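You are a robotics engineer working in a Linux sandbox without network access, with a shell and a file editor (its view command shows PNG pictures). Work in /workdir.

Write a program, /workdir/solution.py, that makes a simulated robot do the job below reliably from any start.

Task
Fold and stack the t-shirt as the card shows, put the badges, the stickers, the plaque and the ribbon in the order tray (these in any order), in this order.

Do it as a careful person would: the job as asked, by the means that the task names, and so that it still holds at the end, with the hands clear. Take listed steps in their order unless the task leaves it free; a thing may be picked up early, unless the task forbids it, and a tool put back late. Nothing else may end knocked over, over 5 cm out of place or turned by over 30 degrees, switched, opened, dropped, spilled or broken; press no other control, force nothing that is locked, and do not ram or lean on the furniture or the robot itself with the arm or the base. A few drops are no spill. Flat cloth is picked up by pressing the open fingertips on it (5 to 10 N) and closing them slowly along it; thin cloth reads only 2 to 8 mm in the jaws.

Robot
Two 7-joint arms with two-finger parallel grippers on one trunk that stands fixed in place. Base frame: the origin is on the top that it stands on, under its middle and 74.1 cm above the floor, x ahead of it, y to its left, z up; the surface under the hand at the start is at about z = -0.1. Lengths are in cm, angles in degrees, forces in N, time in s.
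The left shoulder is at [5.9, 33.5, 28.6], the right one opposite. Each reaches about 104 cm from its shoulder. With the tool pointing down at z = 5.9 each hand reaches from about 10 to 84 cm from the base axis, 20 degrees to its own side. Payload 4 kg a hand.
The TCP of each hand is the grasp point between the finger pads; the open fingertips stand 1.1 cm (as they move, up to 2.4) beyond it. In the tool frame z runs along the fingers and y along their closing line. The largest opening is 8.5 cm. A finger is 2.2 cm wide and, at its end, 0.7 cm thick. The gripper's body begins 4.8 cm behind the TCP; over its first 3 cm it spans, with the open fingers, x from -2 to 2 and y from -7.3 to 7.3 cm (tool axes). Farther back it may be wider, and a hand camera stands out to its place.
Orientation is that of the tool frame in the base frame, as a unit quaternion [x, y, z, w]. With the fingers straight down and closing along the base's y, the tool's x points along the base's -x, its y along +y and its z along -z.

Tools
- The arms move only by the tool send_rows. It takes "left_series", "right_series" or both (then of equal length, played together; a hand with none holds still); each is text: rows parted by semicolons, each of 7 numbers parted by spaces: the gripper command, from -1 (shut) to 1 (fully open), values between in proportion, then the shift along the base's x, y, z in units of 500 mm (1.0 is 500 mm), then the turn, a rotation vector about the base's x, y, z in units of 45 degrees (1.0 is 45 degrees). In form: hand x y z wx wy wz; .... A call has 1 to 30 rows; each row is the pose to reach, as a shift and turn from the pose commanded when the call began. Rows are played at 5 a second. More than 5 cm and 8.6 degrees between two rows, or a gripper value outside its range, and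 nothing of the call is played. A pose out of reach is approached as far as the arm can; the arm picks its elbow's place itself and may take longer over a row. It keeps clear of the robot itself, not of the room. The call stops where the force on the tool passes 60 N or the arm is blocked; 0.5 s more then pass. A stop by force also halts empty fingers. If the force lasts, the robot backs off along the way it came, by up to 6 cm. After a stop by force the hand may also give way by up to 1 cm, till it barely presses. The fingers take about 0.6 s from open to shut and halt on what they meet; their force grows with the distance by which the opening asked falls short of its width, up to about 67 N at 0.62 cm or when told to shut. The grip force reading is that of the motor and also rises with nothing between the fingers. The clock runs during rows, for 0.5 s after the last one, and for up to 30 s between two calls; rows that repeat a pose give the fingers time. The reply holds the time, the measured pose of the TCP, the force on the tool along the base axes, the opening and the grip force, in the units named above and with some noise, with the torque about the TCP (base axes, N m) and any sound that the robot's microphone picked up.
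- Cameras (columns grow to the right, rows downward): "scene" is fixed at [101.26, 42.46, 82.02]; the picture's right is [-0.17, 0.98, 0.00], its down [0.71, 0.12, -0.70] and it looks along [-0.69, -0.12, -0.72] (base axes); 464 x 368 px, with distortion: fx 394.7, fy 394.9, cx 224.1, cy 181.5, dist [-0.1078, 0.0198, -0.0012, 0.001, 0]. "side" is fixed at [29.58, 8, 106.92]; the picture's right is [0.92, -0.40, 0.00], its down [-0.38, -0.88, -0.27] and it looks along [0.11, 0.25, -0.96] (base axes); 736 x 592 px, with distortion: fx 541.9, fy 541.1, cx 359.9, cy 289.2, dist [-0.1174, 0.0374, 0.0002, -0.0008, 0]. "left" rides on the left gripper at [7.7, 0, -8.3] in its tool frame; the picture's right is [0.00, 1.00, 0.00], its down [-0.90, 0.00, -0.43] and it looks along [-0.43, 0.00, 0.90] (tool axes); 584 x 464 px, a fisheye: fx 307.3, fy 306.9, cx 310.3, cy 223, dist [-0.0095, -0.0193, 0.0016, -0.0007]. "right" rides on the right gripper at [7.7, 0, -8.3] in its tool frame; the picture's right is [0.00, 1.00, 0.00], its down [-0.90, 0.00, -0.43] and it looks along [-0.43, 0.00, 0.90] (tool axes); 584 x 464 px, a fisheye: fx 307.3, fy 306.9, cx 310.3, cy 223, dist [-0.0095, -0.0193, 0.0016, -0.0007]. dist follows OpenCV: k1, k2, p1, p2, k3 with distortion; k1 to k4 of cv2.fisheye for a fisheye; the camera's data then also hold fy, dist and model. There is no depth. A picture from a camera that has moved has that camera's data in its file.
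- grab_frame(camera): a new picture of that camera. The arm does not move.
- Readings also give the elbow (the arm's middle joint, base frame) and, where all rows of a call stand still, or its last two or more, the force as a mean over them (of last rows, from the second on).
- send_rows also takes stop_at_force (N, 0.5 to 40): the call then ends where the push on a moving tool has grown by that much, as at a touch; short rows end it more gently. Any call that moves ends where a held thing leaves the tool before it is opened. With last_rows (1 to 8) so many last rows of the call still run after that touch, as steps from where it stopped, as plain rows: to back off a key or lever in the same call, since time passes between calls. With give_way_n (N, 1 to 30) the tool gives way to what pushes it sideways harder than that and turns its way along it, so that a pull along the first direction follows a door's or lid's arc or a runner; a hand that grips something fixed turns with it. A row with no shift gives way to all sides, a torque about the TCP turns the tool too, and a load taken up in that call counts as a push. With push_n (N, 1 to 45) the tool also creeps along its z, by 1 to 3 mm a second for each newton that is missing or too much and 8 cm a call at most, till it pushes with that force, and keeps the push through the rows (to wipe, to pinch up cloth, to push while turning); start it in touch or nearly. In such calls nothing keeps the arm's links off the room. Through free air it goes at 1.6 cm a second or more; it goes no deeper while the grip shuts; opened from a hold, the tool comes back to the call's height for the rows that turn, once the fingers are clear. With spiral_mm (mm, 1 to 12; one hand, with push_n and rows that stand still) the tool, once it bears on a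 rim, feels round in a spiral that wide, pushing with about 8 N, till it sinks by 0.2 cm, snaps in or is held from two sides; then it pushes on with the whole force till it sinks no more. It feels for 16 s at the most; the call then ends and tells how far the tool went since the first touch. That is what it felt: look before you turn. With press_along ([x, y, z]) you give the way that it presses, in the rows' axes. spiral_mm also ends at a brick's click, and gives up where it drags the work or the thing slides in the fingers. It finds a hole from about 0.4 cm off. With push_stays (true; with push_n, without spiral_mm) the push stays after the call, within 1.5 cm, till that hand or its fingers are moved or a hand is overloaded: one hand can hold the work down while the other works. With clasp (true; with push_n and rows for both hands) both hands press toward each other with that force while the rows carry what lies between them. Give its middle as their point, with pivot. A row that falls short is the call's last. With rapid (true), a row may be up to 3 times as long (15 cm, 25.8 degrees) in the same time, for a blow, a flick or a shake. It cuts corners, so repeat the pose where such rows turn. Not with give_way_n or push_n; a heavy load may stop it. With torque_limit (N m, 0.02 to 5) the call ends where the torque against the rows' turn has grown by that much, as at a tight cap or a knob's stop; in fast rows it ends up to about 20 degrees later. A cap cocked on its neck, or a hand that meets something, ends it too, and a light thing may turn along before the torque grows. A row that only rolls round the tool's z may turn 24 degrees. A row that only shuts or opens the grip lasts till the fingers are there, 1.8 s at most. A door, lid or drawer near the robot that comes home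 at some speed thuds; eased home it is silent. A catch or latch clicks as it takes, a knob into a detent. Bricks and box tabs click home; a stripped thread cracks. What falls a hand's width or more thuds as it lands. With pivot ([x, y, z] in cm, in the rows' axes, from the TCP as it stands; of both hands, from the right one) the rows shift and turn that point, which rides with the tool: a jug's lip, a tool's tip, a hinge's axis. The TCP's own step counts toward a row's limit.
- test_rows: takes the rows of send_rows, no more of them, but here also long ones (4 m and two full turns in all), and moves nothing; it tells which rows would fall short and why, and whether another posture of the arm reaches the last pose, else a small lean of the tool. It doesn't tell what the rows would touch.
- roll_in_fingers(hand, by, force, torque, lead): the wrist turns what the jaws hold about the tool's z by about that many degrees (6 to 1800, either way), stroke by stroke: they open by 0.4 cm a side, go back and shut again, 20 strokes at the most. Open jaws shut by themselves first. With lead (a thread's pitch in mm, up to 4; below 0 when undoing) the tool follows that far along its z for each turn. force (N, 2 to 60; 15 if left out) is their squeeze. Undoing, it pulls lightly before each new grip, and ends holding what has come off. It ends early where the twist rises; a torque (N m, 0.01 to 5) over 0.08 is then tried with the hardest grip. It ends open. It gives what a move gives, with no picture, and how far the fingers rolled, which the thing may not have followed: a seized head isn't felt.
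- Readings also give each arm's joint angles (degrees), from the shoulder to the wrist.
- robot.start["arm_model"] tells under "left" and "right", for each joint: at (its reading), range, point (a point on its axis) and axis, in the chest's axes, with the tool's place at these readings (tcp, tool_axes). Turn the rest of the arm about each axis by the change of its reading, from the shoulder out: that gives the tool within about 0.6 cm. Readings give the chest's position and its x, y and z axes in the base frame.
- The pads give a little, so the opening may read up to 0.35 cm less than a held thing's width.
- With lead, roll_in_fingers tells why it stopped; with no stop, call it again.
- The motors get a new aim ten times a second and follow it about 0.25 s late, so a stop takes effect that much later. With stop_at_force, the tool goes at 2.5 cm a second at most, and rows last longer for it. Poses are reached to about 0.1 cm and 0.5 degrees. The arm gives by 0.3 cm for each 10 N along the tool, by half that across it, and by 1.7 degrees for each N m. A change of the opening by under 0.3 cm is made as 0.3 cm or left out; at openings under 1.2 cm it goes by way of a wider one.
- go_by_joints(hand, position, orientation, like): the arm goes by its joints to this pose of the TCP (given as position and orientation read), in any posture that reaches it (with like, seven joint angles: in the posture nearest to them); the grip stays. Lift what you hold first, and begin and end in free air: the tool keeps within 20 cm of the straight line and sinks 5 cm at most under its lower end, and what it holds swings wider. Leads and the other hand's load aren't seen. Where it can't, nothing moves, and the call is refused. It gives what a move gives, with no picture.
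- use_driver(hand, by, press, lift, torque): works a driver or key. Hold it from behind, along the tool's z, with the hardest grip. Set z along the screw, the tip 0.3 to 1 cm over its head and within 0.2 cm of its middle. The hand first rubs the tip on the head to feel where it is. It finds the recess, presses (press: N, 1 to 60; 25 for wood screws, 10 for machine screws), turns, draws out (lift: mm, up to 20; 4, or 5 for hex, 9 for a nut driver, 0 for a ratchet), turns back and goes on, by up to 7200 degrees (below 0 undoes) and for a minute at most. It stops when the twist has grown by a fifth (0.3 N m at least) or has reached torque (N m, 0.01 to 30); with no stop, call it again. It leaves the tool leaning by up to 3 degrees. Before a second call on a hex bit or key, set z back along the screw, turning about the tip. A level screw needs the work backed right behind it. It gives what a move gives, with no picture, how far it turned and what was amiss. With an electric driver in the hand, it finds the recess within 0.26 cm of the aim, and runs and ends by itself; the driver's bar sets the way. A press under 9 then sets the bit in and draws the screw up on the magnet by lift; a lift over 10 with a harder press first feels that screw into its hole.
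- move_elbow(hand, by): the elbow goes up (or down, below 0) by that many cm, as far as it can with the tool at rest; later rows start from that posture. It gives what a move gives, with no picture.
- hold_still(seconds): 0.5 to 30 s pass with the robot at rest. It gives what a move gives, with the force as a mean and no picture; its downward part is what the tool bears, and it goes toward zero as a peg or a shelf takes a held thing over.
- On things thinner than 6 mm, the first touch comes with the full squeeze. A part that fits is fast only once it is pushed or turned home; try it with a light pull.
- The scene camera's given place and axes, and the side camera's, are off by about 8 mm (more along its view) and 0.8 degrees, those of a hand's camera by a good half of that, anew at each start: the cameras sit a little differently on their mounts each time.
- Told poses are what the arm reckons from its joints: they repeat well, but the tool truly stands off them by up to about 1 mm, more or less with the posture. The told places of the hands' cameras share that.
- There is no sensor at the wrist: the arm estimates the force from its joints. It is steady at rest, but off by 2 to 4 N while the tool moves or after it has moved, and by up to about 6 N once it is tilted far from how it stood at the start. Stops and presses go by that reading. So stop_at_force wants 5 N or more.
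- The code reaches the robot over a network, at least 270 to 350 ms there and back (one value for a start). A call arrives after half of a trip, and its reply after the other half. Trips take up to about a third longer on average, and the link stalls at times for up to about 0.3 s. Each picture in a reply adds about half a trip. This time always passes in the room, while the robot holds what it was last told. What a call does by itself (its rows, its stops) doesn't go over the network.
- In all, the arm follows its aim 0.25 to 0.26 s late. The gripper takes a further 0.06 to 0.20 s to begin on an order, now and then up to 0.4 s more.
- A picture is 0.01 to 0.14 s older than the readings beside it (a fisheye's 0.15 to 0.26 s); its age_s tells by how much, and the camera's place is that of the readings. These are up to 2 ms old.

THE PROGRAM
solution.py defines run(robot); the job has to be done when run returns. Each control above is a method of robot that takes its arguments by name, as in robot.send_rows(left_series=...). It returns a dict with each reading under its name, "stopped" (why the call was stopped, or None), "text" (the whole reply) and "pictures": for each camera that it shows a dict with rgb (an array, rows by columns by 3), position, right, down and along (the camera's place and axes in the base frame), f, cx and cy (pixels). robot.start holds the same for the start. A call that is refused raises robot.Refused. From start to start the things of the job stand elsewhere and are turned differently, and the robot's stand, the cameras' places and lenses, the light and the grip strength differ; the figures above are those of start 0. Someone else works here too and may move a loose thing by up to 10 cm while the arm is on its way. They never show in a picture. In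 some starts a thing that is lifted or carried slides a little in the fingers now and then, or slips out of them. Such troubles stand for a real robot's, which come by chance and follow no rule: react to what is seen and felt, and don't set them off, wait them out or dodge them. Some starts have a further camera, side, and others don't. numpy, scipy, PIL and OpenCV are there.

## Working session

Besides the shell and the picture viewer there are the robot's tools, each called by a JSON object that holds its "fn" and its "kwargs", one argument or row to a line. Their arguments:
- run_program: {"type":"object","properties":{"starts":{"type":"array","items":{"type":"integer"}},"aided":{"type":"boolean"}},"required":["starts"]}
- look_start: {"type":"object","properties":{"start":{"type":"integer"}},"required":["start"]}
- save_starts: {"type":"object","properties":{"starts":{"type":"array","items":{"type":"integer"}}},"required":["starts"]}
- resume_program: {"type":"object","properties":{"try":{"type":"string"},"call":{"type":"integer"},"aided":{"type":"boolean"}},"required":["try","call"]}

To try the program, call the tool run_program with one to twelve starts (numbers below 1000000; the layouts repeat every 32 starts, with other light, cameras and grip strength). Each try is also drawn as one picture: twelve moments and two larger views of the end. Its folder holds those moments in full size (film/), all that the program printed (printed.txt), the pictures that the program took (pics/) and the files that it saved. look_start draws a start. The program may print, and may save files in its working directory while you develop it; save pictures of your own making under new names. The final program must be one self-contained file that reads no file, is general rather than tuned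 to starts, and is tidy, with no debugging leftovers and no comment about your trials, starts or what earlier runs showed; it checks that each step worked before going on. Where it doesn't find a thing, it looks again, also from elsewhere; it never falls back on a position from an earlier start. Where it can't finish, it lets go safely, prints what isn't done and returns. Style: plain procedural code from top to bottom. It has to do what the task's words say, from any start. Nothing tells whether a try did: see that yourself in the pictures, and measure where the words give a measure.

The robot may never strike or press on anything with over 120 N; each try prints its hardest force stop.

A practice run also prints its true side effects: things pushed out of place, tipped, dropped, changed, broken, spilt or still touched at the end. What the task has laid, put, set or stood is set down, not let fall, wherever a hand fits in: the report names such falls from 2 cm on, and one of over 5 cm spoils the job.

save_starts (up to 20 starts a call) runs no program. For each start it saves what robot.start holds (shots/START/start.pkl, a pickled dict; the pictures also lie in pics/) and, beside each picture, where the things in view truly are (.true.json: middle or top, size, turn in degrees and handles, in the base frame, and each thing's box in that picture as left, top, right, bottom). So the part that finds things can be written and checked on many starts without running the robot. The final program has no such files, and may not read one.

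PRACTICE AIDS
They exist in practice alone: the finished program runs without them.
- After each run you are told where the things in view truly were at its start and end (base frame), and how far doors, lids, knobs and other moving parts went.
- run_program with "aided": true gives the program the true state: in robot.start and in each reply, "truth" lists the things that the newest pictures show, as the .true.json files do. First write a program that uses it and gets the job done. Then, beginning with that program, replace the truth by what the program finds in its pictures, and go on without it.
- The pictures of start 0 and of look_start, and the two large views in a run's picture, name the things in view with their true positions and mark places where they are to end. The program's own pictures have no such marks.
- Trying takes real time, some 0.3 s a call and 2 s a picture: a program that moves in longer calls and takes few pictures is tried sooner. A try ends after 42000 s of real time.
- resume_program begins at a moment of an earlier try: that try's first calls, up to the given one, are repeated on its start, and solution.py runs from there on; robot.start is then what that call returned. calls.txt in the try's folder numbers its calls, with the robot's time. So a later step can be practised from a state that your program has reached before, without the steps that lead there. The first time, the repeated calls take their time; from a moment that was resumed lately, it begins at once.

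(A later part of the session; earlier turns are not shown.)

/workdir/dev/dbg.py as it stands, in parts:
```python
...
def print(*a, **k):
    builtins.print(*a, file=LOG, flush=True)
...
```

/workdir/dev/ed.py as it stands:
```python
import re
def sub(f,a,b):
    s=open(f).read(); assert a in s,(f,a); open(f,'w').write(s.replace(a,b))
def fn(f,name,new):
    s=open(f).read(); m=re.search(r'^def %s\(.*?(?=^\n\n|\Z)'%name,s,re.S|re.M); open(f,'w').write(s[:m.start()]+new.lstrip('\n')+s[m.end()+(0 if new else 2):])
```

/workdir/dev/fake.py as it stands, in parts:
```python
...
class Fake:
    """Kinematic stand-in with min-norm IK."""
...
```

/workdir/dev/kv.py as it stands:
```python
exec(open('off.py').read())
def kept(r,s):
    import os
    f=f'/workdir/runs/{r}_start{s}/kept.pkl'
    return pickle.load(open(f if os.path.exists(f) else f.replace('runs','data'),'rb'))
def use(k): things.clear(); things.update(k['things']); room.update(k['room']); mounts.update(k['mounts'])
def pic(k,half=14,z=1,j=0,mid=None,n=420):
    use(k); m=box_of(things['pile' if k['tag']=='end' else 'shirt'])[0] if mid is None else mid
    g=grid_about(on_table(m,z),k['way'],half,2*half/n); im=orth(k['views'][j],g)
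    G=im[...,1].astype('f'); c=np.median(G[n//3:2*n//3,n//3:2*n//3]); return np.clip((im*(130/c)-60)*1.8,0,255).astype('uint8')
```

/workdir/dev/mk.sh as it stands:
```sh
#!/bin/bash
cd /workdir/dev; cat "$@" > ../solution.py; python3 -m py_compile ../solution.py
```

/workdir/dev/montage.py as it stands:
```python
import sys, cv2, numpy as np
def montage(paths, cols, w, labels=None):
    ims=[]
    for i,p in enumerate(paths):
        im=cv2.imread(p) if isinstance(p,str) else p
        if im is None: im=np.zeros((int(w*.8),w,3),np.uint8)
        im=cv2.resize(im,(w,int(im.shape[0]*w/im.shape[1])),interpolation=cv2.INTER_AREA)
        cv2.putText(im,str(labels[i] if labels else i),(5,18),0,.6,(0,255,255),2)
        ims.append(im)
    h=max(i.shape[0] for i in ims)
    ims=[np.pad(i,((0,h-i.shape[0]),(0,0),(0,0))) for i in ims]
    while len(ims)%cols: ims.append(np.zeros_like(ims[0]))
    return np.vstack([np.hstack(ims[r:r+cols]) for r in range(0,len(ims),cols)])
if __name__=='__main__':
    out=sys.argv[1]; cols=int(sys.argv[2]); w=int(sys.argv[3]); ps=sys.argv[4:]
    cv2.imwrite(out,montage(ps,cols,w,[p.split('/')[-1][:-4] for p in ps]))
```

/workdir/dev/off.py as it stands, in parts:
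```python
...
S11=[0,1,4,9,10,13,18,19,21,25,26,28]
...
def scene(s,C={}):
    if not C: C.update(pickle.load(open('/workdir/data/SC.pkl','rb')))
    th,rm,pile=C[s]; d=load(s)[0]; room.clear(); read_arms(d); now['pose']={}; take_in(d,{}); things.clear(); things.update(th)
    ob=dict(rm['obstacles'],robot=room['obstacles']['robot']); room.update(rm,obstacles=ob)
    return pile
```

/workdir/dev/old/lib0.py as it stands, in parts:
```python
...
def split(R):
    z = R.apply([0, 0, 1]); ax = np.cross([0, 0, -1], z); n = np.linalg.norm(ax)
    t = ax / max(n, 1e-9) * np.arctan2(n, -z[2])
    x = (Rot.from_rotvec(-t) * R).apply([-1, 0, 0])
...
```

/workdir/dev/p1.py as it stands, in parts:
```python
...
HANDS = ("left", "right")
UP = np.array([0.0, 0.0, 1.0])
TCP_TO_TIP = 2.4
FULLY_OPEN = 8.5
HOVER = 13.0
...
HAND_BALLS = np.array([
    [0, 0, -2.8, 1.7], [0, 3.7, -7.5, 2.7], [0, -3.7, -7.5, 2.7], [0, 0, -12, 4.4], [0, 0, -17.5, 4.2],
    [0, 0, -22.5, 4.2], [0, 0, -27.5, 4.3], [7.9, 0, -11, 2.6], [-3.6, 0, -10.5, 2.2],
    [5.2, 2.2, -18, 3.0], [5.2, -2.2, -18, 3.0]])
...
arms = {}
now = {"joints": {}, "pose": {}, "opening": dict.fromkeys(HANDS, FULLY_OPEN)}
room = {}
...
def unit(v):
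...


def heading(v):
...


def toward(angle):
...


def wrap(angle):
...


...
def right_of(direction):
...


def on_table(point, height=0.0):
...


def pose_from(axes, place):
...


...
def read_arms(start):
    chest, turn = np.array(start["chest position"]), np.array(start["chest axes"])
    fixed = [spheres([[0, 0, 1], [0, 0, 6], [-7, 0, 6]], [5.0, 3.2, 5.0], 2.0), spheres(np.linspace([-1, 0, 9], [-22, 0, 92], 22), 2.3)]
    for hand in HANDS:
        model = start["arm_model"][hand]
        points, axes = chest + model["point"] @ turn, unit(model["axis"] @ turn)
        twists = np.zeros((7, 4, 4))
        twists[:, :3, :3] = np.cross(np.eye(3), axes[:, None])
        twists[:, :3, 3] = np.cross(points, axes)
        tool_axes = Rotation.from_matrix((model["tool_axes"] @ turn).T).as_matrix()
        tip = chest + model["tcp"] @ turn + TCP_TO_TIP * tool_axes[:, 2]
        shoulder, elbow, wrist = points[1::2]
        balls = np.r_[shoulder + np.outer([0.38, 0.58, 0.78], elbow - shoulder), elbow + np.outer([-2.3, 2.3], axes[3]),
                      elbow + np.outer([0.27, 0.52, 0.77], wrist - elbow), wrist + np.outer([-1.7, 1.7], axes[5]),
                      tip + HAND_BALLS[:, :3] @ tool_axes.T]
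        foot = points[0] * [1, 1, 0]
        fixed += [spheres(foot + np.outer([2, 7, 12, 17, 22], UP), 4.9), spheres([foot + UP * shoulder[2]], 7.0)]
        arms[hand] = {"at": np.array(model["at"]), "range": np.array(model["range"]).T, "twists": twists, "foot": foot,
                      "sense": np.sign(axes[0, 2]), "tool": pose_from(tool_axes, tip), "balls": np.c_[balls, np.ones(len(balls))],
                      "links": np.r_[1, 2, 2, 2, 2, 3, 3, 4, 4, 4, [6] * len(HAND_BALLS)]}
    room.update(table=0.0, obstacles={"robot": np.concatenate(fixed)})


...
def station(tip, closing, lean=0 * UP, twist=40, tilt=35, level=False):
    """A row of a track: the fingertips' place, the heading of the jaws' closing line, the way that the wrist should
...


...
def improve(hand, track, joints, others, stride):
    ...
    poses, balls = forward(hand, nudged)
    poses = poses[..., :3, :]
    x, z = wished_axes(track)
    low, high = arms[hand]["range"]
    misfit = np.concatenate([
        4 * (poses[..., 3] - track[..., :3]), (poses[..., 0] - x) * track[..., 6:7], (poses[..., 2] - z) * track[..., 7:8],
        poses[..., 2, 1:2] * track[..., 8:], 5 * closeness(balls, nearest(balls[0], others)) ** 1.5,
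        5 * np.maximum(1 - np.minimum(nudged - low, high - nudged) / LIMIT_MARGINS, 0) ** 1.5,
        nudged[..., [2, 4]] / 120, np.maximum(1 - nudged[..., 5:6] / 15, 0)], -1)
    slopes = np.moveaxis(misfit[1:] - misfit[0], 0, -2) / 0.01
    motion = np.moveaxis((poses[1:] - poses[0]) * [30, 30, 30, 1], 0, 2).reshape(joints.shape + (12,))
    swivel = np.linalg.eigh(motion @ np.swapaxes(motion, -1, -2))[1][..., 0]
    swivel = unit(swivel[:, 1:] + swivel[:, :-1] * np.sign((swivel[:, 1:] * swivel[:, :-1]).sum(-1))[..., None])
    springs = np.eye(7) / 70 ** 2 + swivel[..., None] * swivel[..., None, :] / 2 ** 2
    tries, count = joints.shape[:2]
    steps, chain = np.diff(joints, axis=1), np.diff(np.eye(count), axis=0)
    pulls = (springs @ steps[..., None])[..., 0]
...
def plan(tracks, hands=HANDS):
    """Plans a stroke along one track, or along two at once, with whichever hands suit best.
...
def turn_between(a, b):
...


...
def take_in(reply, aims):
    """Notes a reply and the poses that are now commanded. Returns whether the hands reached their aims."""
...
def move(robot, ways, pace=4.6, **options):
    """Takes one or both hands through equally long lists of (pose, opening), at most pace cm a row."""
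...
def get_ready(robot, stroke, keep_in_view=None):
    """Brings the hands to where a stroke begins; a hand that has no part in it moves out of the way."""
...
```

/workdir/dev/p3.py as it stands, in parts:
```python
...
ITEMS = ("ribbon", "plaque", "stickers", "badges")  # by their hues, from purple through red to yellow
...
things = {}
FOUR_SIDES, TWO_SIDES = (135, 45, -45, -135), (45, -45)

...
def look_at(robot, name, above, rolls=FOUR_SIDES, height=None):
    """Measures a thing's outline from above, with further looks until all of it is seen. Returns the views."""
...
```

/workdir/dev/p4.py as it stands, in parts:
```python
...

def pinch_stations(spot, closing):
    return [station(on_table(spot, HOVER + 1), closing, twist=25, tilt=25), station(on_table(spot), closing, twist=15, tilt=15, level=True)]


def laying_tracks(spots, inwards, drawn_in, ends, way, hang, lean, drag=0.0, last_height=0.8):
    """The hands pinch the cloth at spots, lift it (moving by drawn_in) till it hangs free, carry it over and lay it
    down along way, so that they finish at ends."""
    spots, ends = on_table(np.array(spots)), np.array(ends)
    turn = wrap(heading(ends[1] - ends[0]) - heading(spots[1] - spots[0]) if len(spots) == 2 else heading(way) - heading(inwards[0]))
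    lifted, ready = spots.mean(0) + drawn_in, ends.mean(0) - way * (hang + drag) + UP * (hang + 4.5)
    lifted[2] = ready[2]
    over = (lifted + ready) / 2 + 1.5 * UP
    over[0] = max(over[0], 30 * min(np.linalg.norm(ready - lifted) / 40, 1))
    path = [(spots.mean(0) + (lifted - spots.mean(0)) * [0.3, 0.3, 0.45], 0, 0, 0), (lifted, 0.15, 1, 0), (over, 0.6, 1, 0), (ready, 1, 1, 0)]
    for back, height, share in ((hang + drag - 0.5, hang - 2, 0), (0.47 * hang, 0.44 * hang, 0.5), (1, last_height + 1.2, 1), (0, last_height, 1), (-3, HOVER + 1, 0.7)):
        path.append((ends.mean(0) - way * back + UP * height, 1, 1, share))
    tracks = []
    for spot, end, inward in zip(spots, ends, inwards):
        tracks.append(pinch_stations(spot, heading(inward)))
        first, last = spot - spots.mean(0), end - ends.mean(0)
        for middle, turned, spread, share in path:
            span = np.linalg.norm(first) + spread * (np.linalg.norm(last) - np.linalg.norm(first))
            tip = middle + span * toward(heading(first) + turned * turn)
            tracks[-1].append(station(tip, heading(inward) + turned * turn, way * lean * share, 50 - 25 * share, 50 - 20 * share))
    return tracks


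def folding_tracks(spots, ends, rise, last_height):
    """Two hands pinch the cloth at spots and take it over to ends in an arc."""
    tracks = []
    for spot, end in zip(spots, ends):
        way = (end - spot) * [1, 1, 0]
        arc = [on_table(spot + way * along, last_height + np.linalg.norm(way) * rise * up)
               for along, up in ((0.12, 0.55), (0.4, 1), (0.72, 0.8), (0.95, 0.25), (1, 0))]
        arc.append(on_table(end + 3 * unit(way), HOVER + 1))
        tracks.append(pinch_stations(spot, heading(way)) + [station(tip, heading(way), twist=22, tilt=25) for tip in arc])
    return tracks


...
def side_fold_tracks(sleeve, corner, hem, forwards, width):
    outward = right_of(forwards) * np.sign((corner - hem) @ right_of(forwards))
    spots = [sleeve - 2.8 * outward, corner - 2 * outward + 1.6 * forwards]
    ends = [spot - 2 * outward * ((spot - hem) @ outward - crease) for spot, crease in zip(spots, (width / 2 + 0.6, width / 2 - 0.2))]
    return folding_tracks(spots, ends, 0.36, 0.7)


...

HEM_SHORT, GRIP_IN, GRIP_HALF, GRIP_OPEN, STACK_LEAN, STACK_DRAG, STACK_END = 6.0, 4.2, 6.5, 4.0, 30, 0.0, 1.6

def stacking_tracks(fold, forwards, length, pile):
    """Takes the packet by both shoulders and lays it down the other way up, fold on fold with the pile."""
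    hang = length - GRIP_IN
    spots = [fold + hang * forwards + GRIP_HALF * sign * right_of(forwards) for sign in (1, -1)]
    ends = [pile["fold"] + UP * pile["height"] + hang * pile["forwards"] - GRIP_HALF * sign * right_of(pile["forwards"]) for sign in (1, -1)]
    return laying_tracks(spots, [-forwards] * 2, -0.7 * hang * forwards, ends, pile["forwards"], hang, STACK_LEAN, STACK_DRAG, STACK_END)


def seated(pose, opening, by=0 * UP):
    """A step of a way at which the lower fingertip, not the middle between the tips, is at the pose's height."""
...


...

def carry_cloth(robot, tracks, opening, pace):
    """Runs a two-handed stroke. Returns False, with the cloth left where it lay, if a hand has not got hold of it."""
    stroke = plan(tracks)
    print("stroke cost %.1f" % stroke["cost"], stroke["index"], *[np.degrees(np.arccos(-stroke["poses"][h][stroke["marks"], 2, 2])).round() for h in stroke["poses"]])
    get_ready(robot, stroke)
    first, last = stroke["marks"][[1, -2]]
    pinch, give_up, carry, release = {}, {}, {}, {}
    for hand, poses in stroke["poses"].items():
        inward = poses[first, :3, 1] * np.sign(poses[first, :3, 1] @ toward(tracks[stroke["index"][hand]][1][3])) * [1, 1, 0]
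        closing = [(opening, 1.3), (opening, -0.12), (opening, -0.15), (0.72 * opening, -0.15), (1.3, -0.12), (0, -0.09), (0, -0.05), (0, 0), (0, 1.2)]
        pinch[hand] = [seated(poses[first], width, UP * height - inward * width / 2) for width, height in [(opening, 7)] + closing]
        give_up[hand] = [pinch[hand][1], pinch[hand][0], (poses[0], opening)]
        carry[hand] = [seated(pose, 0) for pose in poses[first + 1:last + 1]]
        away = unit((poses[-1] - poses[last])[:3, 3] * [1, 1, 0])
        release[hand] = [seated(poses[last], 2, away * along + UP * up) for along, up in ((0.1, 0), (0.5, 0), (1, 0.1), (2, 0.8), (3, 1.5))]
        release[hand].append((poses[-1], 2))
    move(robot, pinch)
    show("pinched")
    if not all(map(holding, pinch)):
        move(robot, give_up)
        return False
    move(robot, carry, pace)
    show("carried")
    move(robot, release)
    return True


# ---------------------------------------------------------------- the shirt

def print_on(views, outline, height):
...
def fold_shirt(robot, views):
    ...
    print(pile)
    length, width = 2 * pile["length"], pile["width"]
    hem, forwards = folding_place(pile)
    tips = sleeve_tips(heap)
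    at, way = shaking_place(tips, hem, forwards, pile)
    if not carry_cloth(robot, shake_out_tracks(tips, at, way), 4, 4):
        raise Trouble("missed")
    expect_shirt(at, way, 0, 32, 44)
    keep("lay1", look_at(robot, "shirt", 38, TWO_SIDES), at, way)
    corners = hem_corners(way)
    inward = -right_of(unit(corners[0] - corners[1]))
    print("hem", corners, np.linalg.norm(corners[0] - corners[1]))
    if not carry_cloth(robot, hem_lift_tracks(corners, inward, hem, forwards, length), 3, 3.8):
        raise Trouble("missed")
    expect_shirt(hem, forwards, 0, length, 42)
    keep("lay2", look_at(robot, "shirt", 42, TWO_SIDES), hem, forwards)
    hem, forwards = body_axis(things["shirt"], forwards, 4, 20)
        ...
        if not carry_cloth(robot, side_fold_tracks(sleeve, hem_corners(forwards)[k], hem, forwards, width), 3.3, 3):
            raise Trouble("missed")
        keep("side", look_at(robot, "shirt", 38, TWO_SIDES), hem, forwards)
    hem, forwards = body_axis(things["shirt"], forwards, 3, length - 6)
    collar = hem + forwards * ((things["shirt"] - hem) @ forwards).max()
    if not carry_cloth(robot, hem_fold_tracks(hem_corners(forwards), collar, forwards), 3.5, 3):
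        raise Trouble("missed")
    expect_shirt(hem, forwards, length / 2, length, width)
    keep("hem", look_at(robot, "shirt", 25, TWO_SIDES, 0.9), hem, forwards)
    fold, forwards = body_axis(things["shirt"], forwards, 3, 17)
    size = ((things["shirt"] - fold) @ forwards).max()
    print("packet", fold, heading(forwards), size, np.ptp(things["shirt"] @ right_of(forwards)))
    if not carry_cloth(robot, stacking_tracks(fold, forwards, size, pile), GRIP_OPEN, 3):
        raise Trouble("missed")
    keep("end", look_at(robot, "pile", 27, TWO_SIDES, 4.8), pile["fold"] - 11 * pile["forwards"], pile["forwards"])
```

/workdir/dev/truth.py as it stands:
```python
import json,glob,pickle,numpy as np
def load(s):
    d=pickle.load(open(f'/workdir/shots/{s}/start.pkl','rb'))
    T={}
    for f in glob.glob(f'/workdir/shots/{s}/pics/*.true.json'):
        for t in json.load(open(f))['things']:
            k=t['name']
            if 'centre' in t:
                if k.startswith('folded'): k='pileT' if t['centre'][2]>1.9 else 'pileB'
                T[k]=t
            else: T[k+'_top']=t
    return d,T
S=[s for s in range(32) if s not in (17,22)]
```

View /workdir/dev/a.png

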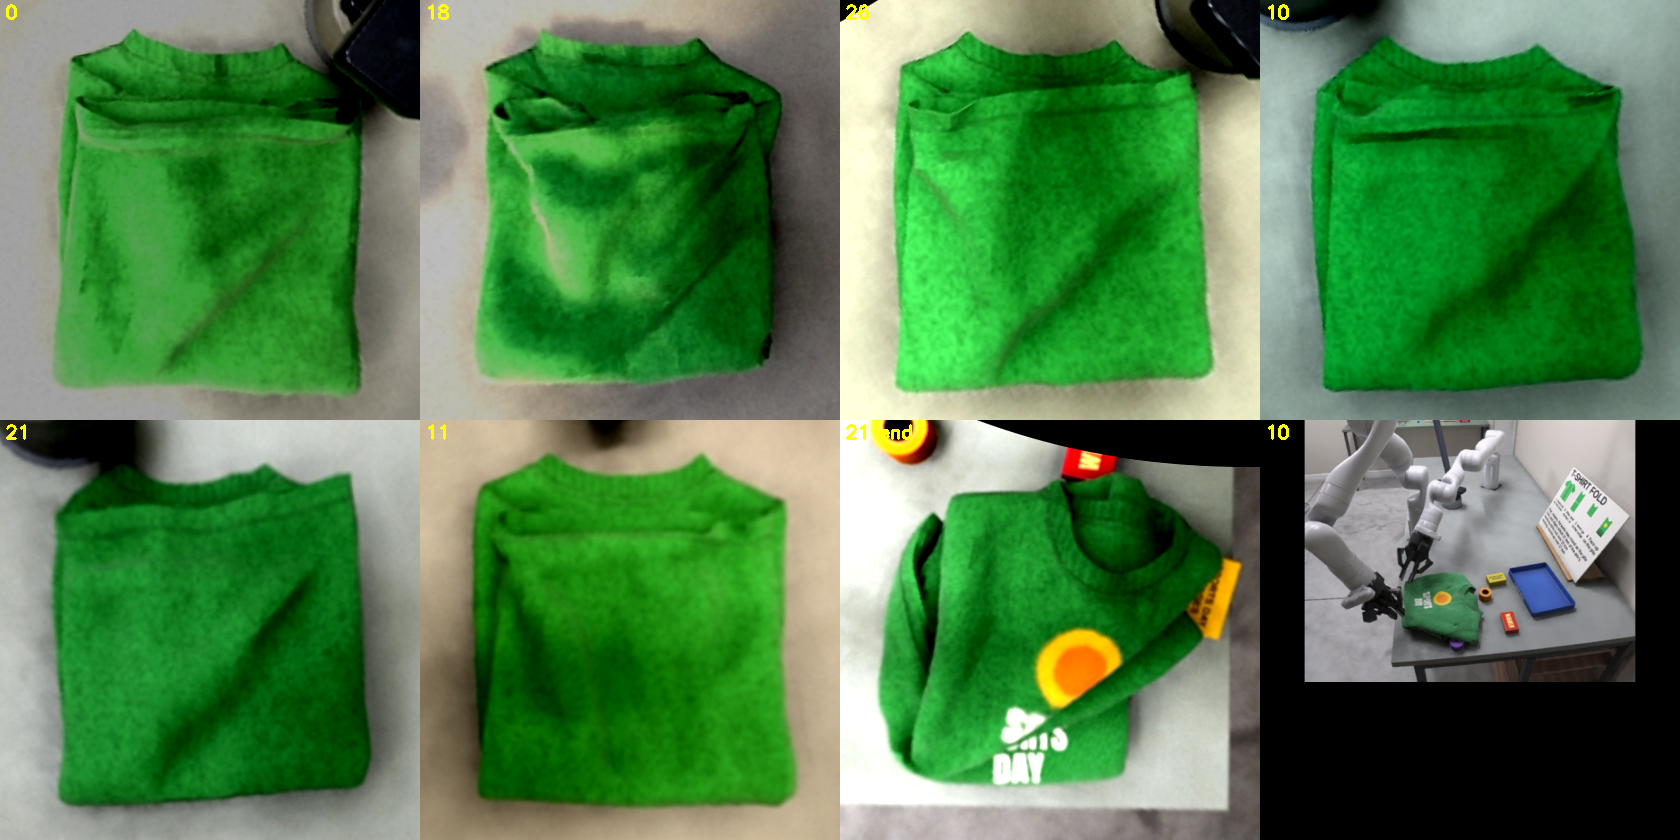

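```bash
cd /workdir/dev; cat > e11.py <<'E'
def tr(robot, h, poses, opening):
    tcp = lambda p: p[..., :3, 3] - TCP_TO_TIP * p[..., :3, 2]; poses = np.array(poses)
    t = np.c_[np.full(len(poses), min(2 * opening / FULLY_OPEN - 1, 1)), (tcp(poses) - tcp(now['pose'][h])) / 50, turn_between(now['pose'][h], poses) / 45]
    return robot.test_rows(**{h + '_series': ";".join(" ".join(f"{v:.5f}" for v in row) for row in t)})
def run2(robot):
    read_arms(robot.start); take_in(robot.start, {}); first = True; R = []
    for tag, h, c, b in [('trunk', 'left', [0, 0, 0], 0), ('trunk', 'left', [0, 0, 0], -50), ('trunk', 'right', [0, 0, 0], -85), ('col', 'left', [5.9, -33.5, 0], 30), ('owncol', 'right', [5.9, -33.5, 0], 30)]:
        for turn in (0, 45, 90, 180, 270):
            c = np.array(c, float); d = toward(np.float64(b))
            st = plan([[station(c + 24 * d + 18 * UP, b + turn, twist=3, tilt=3)]], [h])
            if turn >= 180:
                q = st['joints'][h]; q[:, 6] = keepq[turn - 180] - 180 * np.sign(keepq[turn - 180])
            else:
                keepq = {**(keepq if turn else {}), turn: st['joints'][h][0, 6]}
            try: get_ready(robot, st)
            except Trouble as e: print(tag, b, turn, e); continue
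            for w in (8.5, 3.5) if turn == 0 else (3.5,):
                move(robot, {h: [(now['pose'][h], w)]}); P = now['pose'][h]; out = []
                for r in np.arange(17, 5, -.5):
                    zs = [12, 9, 7, 5, 4, 3, 2, 1, 0, -.8]
                    rep = tr(robot, h, [pose_from(P[:3, :3], c + r * d + z * UP) for z in [15] + zs], 3.5)
                    R.append((tag, h, b, turn, w, r, P, rep['text']))
                    if first: print(rep); first = False
                    if 'short by' in rep['text']:
                        out.append((r, re.findall(r'row (\d+)', rep['text'])[0]))
                        if len(out) == 1: txt = rep['text']
                        if len(out) > 4: break
                print(tag, h, b, turn, w, 'x.d %.1f' % (P[:3, 0] @ d), *['%.1f:%s' % o for o in out], txt[:130] if out else '')
    pickle.dump(R, open('R.pkl', 'wb'))
E
bash mk.sh p1.py p2.py p3.py dbg.py e11.py
```

```text
(no output)
```

{"fn": "run_program", "kwargs": {
  "starts": [19],
  "aided": true
}}

```text
start 19: the program ran to its end; ended at 304 s after 388 calls; force stops 0; side effects: none; picture: runs/015_start19/film.png
truly, at the start (base frame, cm): green t-shirt middle [38.0, -21.8, 2.4], its own corners (two of the hem, then the upper outer ends) [[32.9, -27.9, -0.6], [37.2, -22.0, -0.6], [48.6, -24.9, -0.7], [28.6, -20.5, -0.7]], the middle of its top edge [45.4, -17.2, -0.3], 21% lying open; badges middle [49.9, -41.2, 0.6], turned 39.0 degrees; order tray top [70.9, -35.2, -0.4], turned -75.0 degrees; stickers middle [54.5, -49.3, 0.8], turned -33.0 degrees; plaque middle [62.6, -54.4, 0.3], turned 25.0 degrees; ribbon middle [57.3, -71.5, 0.4], turned -105.0 degrees; folded green t-shirt middle [44.2, -62.7, 2.2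]; folded green t-shirt middle [44.1, -61.8, 0.2]
truly, at the end (base frame, cm): green t-shirt middle [38.0, -21.8, 2.4], its own corners (two of the hem, then the upper outer ends) [[32.9, -27.9, -0.6], [37.2, -22.0, -0.6], [48.6, -24.9, -0.7], [28.6, -20.5, -0.7]], the middle of its top edge [45.4, -17.2, -0.3], 21% lying open; badges middle [49.9, -41.2, 0.6], turned 39.0 degrees; order tray top [70.9, -35.2, -0.4], turned -75.0 degrees; stickers middle [54.5, -49.3, 0.8], turned -33.0 degrees; plaque middle [62.6, -54.4, 0.3], turned 25.0 degrees; ribbon middle [57.3, -71.5, 0.4], turned -105.0 degrees
```

```bash
cut -c1-420 /workdir/runs/015_start19/log.txt
```

```text
{'stopped': None, 'text': 'every row is in reach', 'every row is in reach': '', 'truth': [{'name': 'green t-shirt', 'centre': [38.0, -21.8, 2.4], 'corners': [[27.4, -25.6, -0.4], [49.8, -26.3, 0.0], [48.0, -17.5, -0.6], [25.9, -20.2, -0.4]], 'top_z': 10.3, 'own_corners': [[32.9, -27.9, -0.6], [37.2, -22.0, -0.6], [48.6, -24.9, -0.7], [28.6, -20.5, -0.7]], 'lies_open': 0.21, 'neck': [45.4, -17.2, -0.3]}, {'name': 'bad
trunk left 0 0 8.5 x.d 0.0 11.5:11 11.0:9 10.5:7 10.0:7 9.5:7 left hand would fall short: row 11 (row 11: the arm would meet the robot's body; short by 0.4 cm and 0.0 degrees; no clear posture
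trunk left 0 0 3.5 x.d 0.0 10.0:11 9.5:10 9.0:9 8.5:8 8.0:6 left hand would fall short: row 11 (row 11: the arm would meet the robot's body; short by 0.9 cm and 0.0 degrees; no clear posture
trunk left 0 45 3.5 x.d 0.7 9.0:11 8.5:10 8.0:10 7.5:6 7.0:6 left hand would fall short: row 11 (row 11: the arm would meet the robot's body; short by 0.7 cm and 0.0 degrees; no clear posture
trunk left 0 90 3.5 x.d 1.0 7.5:11 7.0:11 6.5:9 6.0:6 5.5:5 left hand would fall short: row 11 (row 11: the arm would meet the robot's body; short by 0.4 cm and 0.0 degrees; no clear posture
trunk left 0 180 3.5 x.d -0.0 10.0:11 9.5:10 9.0:9 8.5:8 8.0:6 left hand would fall short: row 11 (row 11: the arm would meet the robot's body; short by 0.9 cm and 0.0 degrees; no clear posture
trunk left 0 270 3.5 x.d -1.0 11.0:11 10.5:9 10.0:7 9.5:5 9.0:4 left hand would fall short: row 11 (row 11: the arm would meet the robot's body; short by 0.3 cm and 0.0 degrees; no clear posture
trunk left -50 0 8.5 x.d 0.0 11.5:11 11.0:10 10.5:7 10.0:6 9.5:6 left hand would fall short: row 11 (row 11: the arm would meet the robot's body; short by 0.4 cm and 0.0 degrees; no clear posture
trunk left -50 0 3.5 x.d 0.0 10.0:11 9.5:10 9.0:8 8.5:7 8.0:6 left hand would fall short: row 11 (row 11: the arm would meet the robot's body; short by 1.1 cm and 0.0 degrees; no clear posture
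trunk left -50 45 3.5 x.d -0.7 9.0:11 8.5:10 8.0:10 7.5:6 7.0:6 left hand would fall short: row 11 (row 11: the arm would meet the robot's body; short by 0.7 cm and 0.0 degrees; no clear posture
trunk left -50 90 3.5 x.d 1.0 8.0:11 7.5:11 7.0:10 6.5:7 6.0:5 left hand would fall short: row 11 (row 11: the arm would meet the robot's body; short by 0.5 cm and 0.0 degrees; no clear posture
trunk left -50 180 3.5 x.d -0.0 10.0:11 9.5:10 9.0:8 8.5:7 8.0:6 left hand would fall short: row 11 (row 11: the arm would meet the robot's body; short by 1.1 cm and 0.0 degrees; no clear posture
trunk left -50 270 3.5 x.d -1.0 11.5:11 11.0:10 10.5:7 10.0:5 9.5:4 left hand would fall short: row 11 (row 11: the arm would meet the robot's body; short by 0.5 cm and 0.0 degrees; no clear posture
trunk -85 0 the arms cannot reach there
trunk -85 45 the arms cannot reach there
trunk -85 90 the arms cannot reach there
trunk -85 180 the arms cannot reach there
trunk -85 270 the arms cannot reach there
col left 30 0 8.5 x.d -0.0 13.0:1 12.5:1 12.0:1 11.5:1 11.0:1 left hand would fall short: row 1, 2, 3, 4, 5, 6, 7, 8, 9, 10, 11 (row 1: the arm would meet the other arm; short by 0.6 cm and 0.
col left 30 0 3.5 x.d -0.0 12.5:1 12.0:1 11.5:1 11.0:1 10.5:1 left hand would fall short: row 1, 2, 3, 4, 5, 6, 7, 8, 9, 10, 11 (row 1: the arm would meet the other arm; short by 0.7 cm and 0.
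col left 30 45 3.5 x.d 0.7 11.5:10 11.0:1 10.5:1 10.0:1 9.5:1 left hand would fall short: row 10, 11 (row 10: the arm would meet the other arm; short by 0.5 cm and 0.0 degrees; no clear postur
col left 30 90 3.5 x.d 1.0 12.0:1 11.5:1 11.0:1 10.5:1 10.0:1 left hand would fall short: row 1, 2 (row 1: the arm would meet the other arm; short by 0.5 cm and 0.0 degrees; another posture of
col left 30 180 3.5 x.d 0.0 12.5:1 12.0:1 11.5:1 11.0:1 10.5:1 left hand would fall short: row 1, 2, 3, 4, 5, 6, 7, 8, 9, 10, 11 (row 1: the arm would meet the other arm; short by 0.7 cm and 0.
col left 30 270 3.5 x.d -1.0 16.0:1 15.5:1 15.0:1 14.5:1 14.0:1 left hand would fall short: row 1, 2 (row 1: the arm would meet the other arm; short by 0.7 cm and 0.0 degrees; another posture of
     go right 2 by 66 in 4.9 s, off 7.5
owncol right 30 0 8.5 x.d 0.0 17.0:2 16.5:2 16.0:2 15.5:2 15.0:2 right hand would fall short: row 2, 3, 4, 5, 6, 7, 8, 9, 10, 11 (row 2: joint 4 at its end (1 is at the shoulder); short by 0.5 cm
owncol right 30 0 3.5 x.d 0.0 17.0:2 16.5:2 16.0:2 15.5:2 15.0:2 right hand would fall short: row 2, 3, 4, 5, 6, 7, 8, 9, 10, 11 (row 2: joint 4 at its end (1 is at the shoulder); short by 0.5 cm
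     go right 2 by 45 in 5.3 s, off 7.3
owncol right 30 45 3.5 x.d 0.7 17.0:2 16.5:2 16.0:2 15.5:2 15.0:2 right hand would fall short: row 2, 3, 4, 5, 6, 7, 8, 9, 10, 11 (row 2: joint 4 at its end (1 is at the shoulder); short by 0.6 cm
     go right 2 by 45 in 5.6 s, off 6.6
owncol right 30 90 3.5 x.d 1.0 17.0:2 16.5:2 16.0:2 15.5:2 15.0:2 right hand would fall short: row 2, 3, 4, 5, 6, 7, 8, 9, 10, 11 (row 2: joint 4 at its end (1 is at the shoulder); short by 0.6 cm
owncol right 30 180 3.5 x.d -0.0 17.0:2 16.5:2 16.0:2 15.5:2 15.0:2 right hand would fall short: row 2, 3, 4, 5, 6, 7, 8, 9, 10, 11 (row 2: joint 4 at its end (1 is at the shoulder); short by 0.6 cm
     go right 2 by 270 in 15.1 s, off 97.0
owncol right 30 270 3.5 x.d -1.0 17.0:3 16.5:2 16.0:2 15.5:2 15.0:1 right hand would fall short: row 3, 4, 5, 6, 7, 8, 9, 10, 11 (row 3: joint 4 at its end (1 is at the shoulder); short by 2.7 cm an
```

```bash
cd /workdir/dev; cp ../runs/015_start19/R.pkl ../data/R015.pkl; cat > t21.py <<'E'
exec(open('off.py').read()); import re
scene(19); print(arms['right']['range'])
R=pickle.load(open('../data/R015.pkl','rb')); zs=np.array([15,12,9,7,5,4,3,2,1,0,-.8]); B={'trunk':[],'col':[]}
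for tag,h,b,turn,w,r,P,txt in R:
    if w>5 or tag not in B: continue
    bad=[int(x) for x in re.findall(r'\d+',txt.split('(')[0])]
    c=np.array([0,0,0] if tag=='trunk' else [5.9,-33.5,0])
    for i,z in enumerate(zs):
        if not bad or i+1<=bad[0]: B[tag].append((i+1 in bad,c+r*toward(np.float64(b))+z*UP+HAND_BALLS[:,:3]@P[:3,:3].T))
print(R[14][-1])
def gaps(tag,S):
    X=np.array([b for _,b in B[tag]]); S=np.array(S); return (np.linalg.norm(X[:,:,None]-S[:,:3],axis=-1)-HAND_BALLS[:,3:4]-S[:,3]).min((1,2)),np.array([a for a,_ in B[tag]])
for tag in B:
    g,bad=gaps(tag,room['obstacles']['robot']); print(tag,'bad max',g[bad].max(),'ok min',g[~bad].min())
def f(x):
    g,bad=gaps('trunk',[[0,0,x[0],x[1]],[0,0,x[2],x[3]]]); return (np.maximum(g[bad]+.2,0)**2).sum()*10+(np.maximum(-g[~bad],0)**2).sum()
r=optimize.minimize(f,[1,6,6,3],method='Nelder-Mead'); print(r.x,r.fun); x=r.x
for S in ([[0,0,x[0],x[1]],[0,0,x[2],x[3]]],[[0,0,3,5.2],[0,0,9,2]],[[0,0,3.5,5.2]]):
    g,bad=gaps('trunk',S); print(g[bad].max(),g[~bad].min())
E
python3 t21.py
```

```text
[[-175. -126. -175.    2. -175. -117. -175.]
 [ 175.  126.  175.  145.  175.  117.  175.]]
left hand would fall short: row 7, 8, 9, 10, 11 (row 7: the arm would meet the robot's body; short by 0.6 cm and 0.0 degrees; no clear posture reaches the last pose from here)
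trunk bad max 1.9067680567866079 ok min -0.3381958253717472
col bad max 0.7102297966346525 ok min -0.947840237374951
[ 6.1  4.4 15.5  0.4] 50.48109095892943
0.6405968880111361 -1.5374202747047785
4.541117126156351 -0.9108202845458679
4.499123066784498 -0.4374287608849503
```

```bash
cd /workdir/dev; cat > x.py <<'E'
from ed import *
sub('p1.py','[5.0, 3.2, 5.0], 2.0)','[5.0, 4.4, 5.0], 2.0)')
sub('p1.py','np.maximum(1 - nudged[..., 5:6] / 15, 0)]','np.maximum(1 - nudged[..., [3, 5]] / [35, 15], 0) * [3, 1]]')
fn('p4.py','pinch_stations','''
def pinch_stations(spot, inward):
    """The inner finger is set on the spot and stays there, while the outer one scoops the cloth up against it."""
    middle, closing = spot - 2 * inward, heading(inward)
    return [station(on_table(middle, HOVER + 1), closing, twist=25, tilt=25), station(on_table(middle), closing, twist=12, tilt=15, level=True)]
''')
sub('p4.py','pinch_stations(spot, heading(inward))','pinch_stations(spot, inward)')
sub('p4.py','pinch_stations(spot, heading(way))','pinch_stations(spot, unit(way))')
sub('p4.py','drag=0.0, last_height=0.8):','drag=0.0, last_height=0.8, beyond=3.0):')
sub('p4.py','(0, last_height, 1), (-3, HOVER + 1, 0.7)):','(0, last_height, 1),\n                                (-beyond, last_height + 1.5, 1), (0, HOVER + 1, 0.7)):')
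sub('p4.py','arc.append(on_table(end + 3 * unit(way), HOVER + 1))','arc += [on_table(end + 3 * unit(way), height) for height in (last_height + 1.5, HOVER + 1)]')
sub('p4.py','STACK_DRAG, STACK_END)','STACK_DRAG, STACK_END, BEYOND)')
sub('p4.py','STACK_END = 6.0, 4.2, 6.5, 4.0, 30, 0.0, 1.6','STACK_END, BEYOND = 3.8, 4.2, 6.8, 4.0, 30, 0.0, 1.6, 5')
sub('p4.py','(width / 2 + 0.6, width / 2 - 0.2)','(width / 2 - 0.2, width / 2 - 0.5)')
fn('p4.py','carry_cloth','''
def carry_cloth(robot, tracks, opening, pace):
    """Runs a stroke. Returns False, with the cloth left where it lay, if a hand has not got hold of it."""
    stroke = plan(tracks)
    print("stroke cost %.1f" % stroke["cost"], stroke["index"], *[np.degrees(np.arccos(-stroke["poses"][h][stroke["marks"], 2, 2])).round() for h in stroke["poses"]])
    move(robot, {hand: [(now["pose"][hand], opening)] for hand in stroke["poses"]})
    get_ready(robot, stroke)
    first, last, cleared = stroke["marks"][[1, -3, -2]]
    pinch, give_up, carry, release = {}, {}, {}, {}
    for hand, poses in stroke["poses"].items():
        wished = toward(tracks[stroke["index"][hand]][1][3])
        inward = poses[first, :3, 1] * np.sign(poses[first, :3, 1] @ wished) * [1, 1, 0]
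        closing = [(opening, 1.3), (opening, -0.12), (opening, -0.15), (0.72 * opening, -0.15), (1.3, -0.12), (0, -0.09), (0, -0.05), (0, 0), (0, 1.2)]
        pinch[hand] = [seated(poses[first], width, 2 * wished + UP * height - inward * width / 2) for width, height in [(opening, 5)] + closing]
        give_up[hand] = [pinch[hand][1], pinch[hand][0], (poses[0], opening)]
        carry[hand] = [seated(pose, 0) for pose in poses[first + 1:last + 1]]
        away = unit((poses[cleared] - poses[last])[:3, 3] * [1, 1, 0])
        release[hand] = [seated(poses[last], 2, away * along + UP * up) for along, up in ((0.1, 0), (0.5, 0), (1, 0.1))]
        release[hand] += [seated(poses[cleared], 2), (poses[-1], 2)]
    move(robot, pinch)
    show("pinched")
    if not all(map(holding, pinch)):
        move(robot, give_up)
        return False
    move(robot, carry, pace)
    show("carried")
    move(robot, release, [4, 4, 4, 1.5, 4.5])
    return True
''')
s=open('p4.py').read().replace(', TWO_SIDES)',')').replace('TWO_SIDES,','FOUR_SIDES,'); open('p4.py','w').write(s)
E
python3 x.py; cat > h1.py <<'E'
# kinematic dry run of the cloth part
exec(open('kv.py').read()); from fake import Fake
import builtins,os
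K=kept('014',11); SH=[np.c_[(k['things']['shirt']-k['at'])@k['way'],(k['things']['shirt']-k['at'])@right_of(k['way'])] for k in K]
SH[3]*=[1,.93]; SH[4]=SH[4]*[.95,.93]+[2.2,0]
rng=np.random.default_rng(int(os.environ.get('SEED',0)))
def show(*a): pass
def snap(r,h): return None
def trace(v,name,h=None): return things[name],True
def keep(tag,views,at,way):
    global stage
    if stage<2: at=at+rng.normal(size=3)*[.7,.7,0]
    if stage<5: things['shirt']=at+SH[stage]@[way,right_of(way)]
    stage+=1
def measure_pile(robot): look_at(robot,'pile',25); return PILE
_cc=carry_cloth
def carry_cloth(robot,*a):
    robot.worst=0; r=_cc(robot,*a); builtins.print('w%.2f'%robot.worst,end=' | '); return r
def print(*a):
    if str(a[0]).startswith('stroke'): builtins.print(a[0][12:],end=' ')
    if str(a[0]).startswith('place'): builtins.print(*a)
_bp=best_place
def best_place(*a):
    f=f'/tmp/bp{s}_{len(a[0])}.pkl'
    if os.environ.get('NEW') or not os.path.exists(f): pickle.dump(_bp(*a),open(f,'wb'))
    return pickle.load(open(f,'rb'))
_tr=travel
def travel(robot,goals):
    try: _tr(robot,goals)
    except Trouble: pickle.dump((s,dict(now['joints']),goals),open(f'/tmp/fail{s}.pkl','wb')); raise
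for s in map(int,sys.argv[1:]):
    PILE=scene(s); stage=0; f=Fake(s,globals()); now['opening']=dict.fromkeys(HANDS,8.5); builtins.print('==',s,end=' ')
    try: fold_shirt(f,None); builtins.print(f.r['time'])
    except Trouble as e: builtins.print('TROUBLE',stage,e)
E
cat > h1.sh <<'E'
export OMP_NUM_THREADS=1 OPENBLAS_NUM_THREADS=1
python3 h1.py 0 1 4 9 10 13 > /tmp/o1 2>&1 & python3 h1.py 18 19 21 25 26 28 > /tmp/o2 2>&1; wait; cat /tmp/o1 /tmp/o2
E
time NEW=1 bash h1.sh
```

```text
== 0 place 13.4 [16.  24.6 -0.1] 160.0 [6.1 2.  1.3 1.5 1.  1.7 5.8] 55
place 6.3 [22.  14.6 -0.1] 180.0 [3.3 0.  0.8 5.5] 110
5.5 w0.04 | 0.8 w0.27 | 1.4 w0.52 | 1.7 w0.04 | 7.3 w1.17 | 1.3 w0.22 | 241.2
== 1 place 19.7 [ 7.6 -2.8  0. ] 270.0 [8.  2.1 1.3 1.2 9.7 1.8 3.6] 47
place 1.4 [28.7 -1.6  0. ] 190.0 [2.3 0.  1.2 0.2] 68
0.2 w0.34 | 1.2 w0.54 | 10.3 w0.20 | 0.2 w0.10 | 3.2 TROUBLE 4 there is no free way for the arms
== 4 place 30.8 [ 14.1 -26.1  -0.2] 20.0 [14.5  7.7  4.5  2.6  3.1  2.2 10.7] 50
place 1.5 [27.9 -0.5 -0.2] 190.0 [4.4 0.1 1.1 0.3] 46
0.3 w0.13 | 20.9 w3.24 | 3.6 w0.04 | 2.9 w0.41 | 17.9 w1.01 | 2.6 w1.37 | 257.1
== 9 place 36.5 [ 11.5 -26.1  -0.2] 20.0 [19.8  7.   3.9  5.2  5.8  2.1 12.4] 71
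place 8.5 [ 31.4 -20.5  -0.2] 100.0 [5.8 0.3 1.8 6.4] 101
6.4 w0.84 | 1.7 w0.45 | 4.9 w0.09 | 1.6 w0.82 | 11.5 w1.22 | 2.5 w0.90 | 258.9
== 10 place 10.1 [ 41.2 -28.5   0. ] 90.0 [5.2 0.5 3.3 1.8 1.  2.5 0.9] 125
place 0.8 [38.2 -6.3  0. ] 190.0 [2.  0.  0.6 0.2] 83
0.2 w0.04 | 0.6 w0.04 | 0.1 w0.04 | 2.8 w0.04 | 1.1 TROUBLE 4 there is no free way for the arms
== 13 place 20.3 [ 15.6 -25.1  -0.3] 30.0 [10.8  3.   3.   1.8  1.9  1.5  9.2] 104
place 4.4 [19.8  1.1 -0.3] 260.0 [4.4 0.2 1.3 2.9] 96
2.9 w0.25 | 7.3 w0.41 | 1.6 w0.08 | 1.1 w0.51 | 13.1 w1.10 | 2.9 w1.25 | 252.5
== 18 place 13.5 [ 23.  -21.2  -0.4] 80.0 [ 1.   0.  10.1  0.5  0.4  1.8  0.7] 131
place 1.8 [22.9  9.1 -0.4] 330.0 [0.3 0.  0.5 1.3] 101
1.3 w0.26 | 1.0 w0.30 | 0.3 w0.04 | 6.5 w0.29 | 0.9 w0.16 | 13.4 w3.81 | 259.0
== 19 place 6.0 [ 43.8 -25.2  -0.8] 90.0 [3.5 0.4 3.6 0.5 0.1 1.  0.5] 115
place 0.7 [39.2 -5.4 -0.8] 190.0 [1.9 0.  0.4 0.3] 95
0.3 w0.28 | 0.4 w0.04 | 0.1 w0.03 | 1.3 w0.04 | 0.7 TROUBLE 4 there is no free way for the arms
== 21 place 12.3 [ 6.1 -5.1 -0.1] 280.0 [5.6 0.9 2.6 1.3 4.6 1.2 1.7] 104
place 1.7 [32.6 -1.3 -0.1] 190.0 [1.9 0.  1.3 0.5] 91
0.5 w0.45 | 1.3 w0.64 | TROUBLE 1 there is no free way for the arms
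== 25 place 56.6 [ 8.1 -0.3 -0.5] 330.0 [ 5.4  1.9 42.8  1.2  4.1  0.1  6.5] 92
place 1.5 [19.3  6.4 -0.5] 330.0 [0.6 0.  1.1 0.4] 83
0.4 w0.63 | 2.8 w0.32 | 4.0 w0.06 | 0.1 w0.11 | 32.9 TROUBLE 4 the arms cannot reach there
== 26 place 20.9 [40.8 26.4 -0.7] 90.0 [18.1  8.3  7.2  1.8  2.8  0.1  0.7] 106
place 1.2 [38.3 24.  -0.7] 90.0 [1.8 0.  0.5 0.7] 80
0.7 w0.52 | 1.8 w0.92 | 2.6 w0.04 | 0.1 w0.03 | 0.5 w0.35 | 1.4 w0.33 | 236.2
== 28 place 61.7 [ 3.  -4.  -0.9] 290.0 [51.4 37.6  1.8  1.2  7.6  5.9  7.6] 132
place 3.5 [12.5 -2.2 -0.9] 270.0 [2.6 0.1 1.2 2.2] 34
2.2 w0.53 | 9.4 w3.65 | 8.8 w0.30 | 9.9 w0.58 | 35.0 TROUBLE 4 the arms cannot reach there
real	3m39.707s
user	6m45.079s
sys	0m6.481s
```

```bash
cd /workdir/dev; cat > t22.py <<'E'
exec(open('off.py').read())
for s in S11:
    p=scene(s); n=room['back']; a=right_of(n); T=load(s)[1]; c=np.array(T['pileT']['centre']); C=room['card'][:12]
    print(s,'n %.0f'%heading(n),'pile %.0f'%wrap(heading(p['forwards'])-heading(n)),'card',np.array([(C[0]-c)@n,(C[0]-c)@a,(C[-1]-c)@a]),'heap',(np.array(T['green t-shirt']['centre'])-c)@np.c_[n,a],'trunk',-c@np.c_[n,a],'tray',(np.array(T['order tray']['centre'])-c)@np.c_[n,a])
print(T['pileT'],T['order tray'])
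o=[]
for s in S:
    T=load(s)[1]; o.append((round(min(np.linalg.norm(T[n]['centre'][:2]) for n in ITEMS)-2.2),round(np.linalg.norm(T['pileT']['centre'][:2])),round(np.linalg.norm(np.array(T['pileT']['centre'][:2])-[5.9,33.5])),round(np.linalg.norm(T['green t-shirt']['own_corners'][3][:2])),s))
print(sorted(o))
E
python3 t22.py
```

```text
0 n 131 pile 2 card [ 47.9 -33.   -2.3] heap [ 22.6 -30.4] trunk [ 20.6 -57.6] tray [38.8  1.7]
1 n 51 pile 2 card [ 48.4 -43.    1.6] heap [ 27.5 -27.9] trunk [ 20.7 -59.9] tray [33.2  9. ]
4 n 50 pile 2 card [ 47.7 -48.9 -11.4] heap [ 24.  -33.2] trunk [ 14.5 -59. ] tray [36.2 -5. ]
9 n 43 pile 2 card [ 47.8 -43.6   1.1] heap [ 23.3 -39.1] trunk [ 12.  -54.3] tray [38.5 -3.8]
10 n 39 pile -2 card [ 47.8 -49.1  -3.9] heap [ 23.5 -34.3] trunk [ 10.9 -72.2] tray [36.8 -5. ]
13 n 41 pile 4 card [ 47.2 -47.1  -2.2] heap [ 23.6 -40.6] trunk [  8.9 -55.2] tray [33.7  6.7]
18 n -4 pile 4 card [ 48.  -50.5  -6.7] heap [ 21.2 -35.5] trunk [ -7.3 -60.9] tray [40.9 -3.5]Traceback (most recent call last):
  File "/workdir/dev/t22.py", line 4, in <module>
    print(s,'n %.0f'%heading(n),'pile %.0f'%wrap(heading(p['forwards'])-heading(n)),'card',np.array([(C[0]-c)@n,(C[0]-c)@a,(C[-1]-c)@a]),'heap',(np.array(T['green t-shirt']['centre'])-c)@np.c_[n,a],'trunk',-c@np.c_[n,a],'tray',(np.array(T['order tray']['centre'])-c)@np.c_[n,a])
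                                                                                                                                                                                                                                             ~^^^^^^^^^^^^^^
KeyError: 'order tray'
```

```bash
cd /workdir/dev; sed -i "s/,'tray',(np.array(T\['order tray'\]\['centre'\])-c)@np.c_\[n,a\]//" t22.py; python3 t22.py | tail -7; python3 -c "
from truth import *; print(load(19)[1]['order tray_top'])"
```

```text
19 n 44 pile 1 card [ 48.1 -50.3  -5.8] heap [ 24.1 -33.6] trunk [ 12.1 -75.7]
21 n 52 pile 0 card [ 46.7 -49.   -4.6] heap [ 18. -34.] trunk [ 16.5 -74.4]
25 n 2 pile 1 card [ 47.3 -48.2  -3.6] heap [ 25.7 -38.5] trunk [ -4.7 -52.9]
26 n 140 pile 2 card [ 47.2 -31.7  -5.3] heap [ 15.  -36.5] trunk [ 25.6 -61.1]
28 n 42 pile 6 card [ 47.6 -43.9  -1.2] heap [ 18.3 -33.4] trunk [ 15.1 -53.6]
{'name': 'folded green t-shirt', 'centre': [24.4, -50.1, 2.1], 'corners': [[11.8, -53.8, 2.1], [21.9, -63.3, 2.1], [37.3, -50.0, 2.7], [23.7, -37.4, 2.9]], 'top_z': 3.2, 'box': [6, -49, 151, 134]} {'name': 'order tray', 'centre': [52.4, -27.7, 0.5], 'size': [21.0, 15.3, 2.8], 'yaw': -25.0, 'tilt': 0, 'foot_top_z': [-0.9, 2.0], 'box': [130, 103, 248, 259]}
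[(45, 56, 86, 11, 28), (46, 56, 84, 11, 13), (46, 61, 88, 18, 4), (46, 61, 89, 14, 12), (47, 53, 86, 25, 25), (47, 56, 84, 10, 9), (47, 59, 88, 23, 3), (47, 60, 89, 19, 7), (48, 52, 85, 22, 11), (48, 61, 53, 21, 0), (48, 64, 92, 18, 27), (50, 59, 88, 23, 5), (50, 66, 53, 21, 26), (51, 65, 93, 27, 6), (52, 64, 92, 21, 2), (53, 64, 93, 16, 29), (54, 62, 91, 19, 14), (54, 63, 92, 26, 1), (54, 64, 92, 16, 23), (54, 68, 94, 17, 15), (54, 70, 98, 31, 31), (55, 61, 95, 29, 18), (55, 66, 94, 30, 30), (56, 70, 97, 27, 20), (59, 69, 97, 31, 16), (60, 73, 100, 30, 24), (60, 73, 101, 31, 10), (61, 72, 101, 35, 8), (62, 76, 102, 36, 21), (63, 77, 104, 35, 19)]
{'name': 'order tray', 'top': [70.9, -35.2, -0.4], 'size': [21.0, 15.4], 'yaw': -75.0}
```

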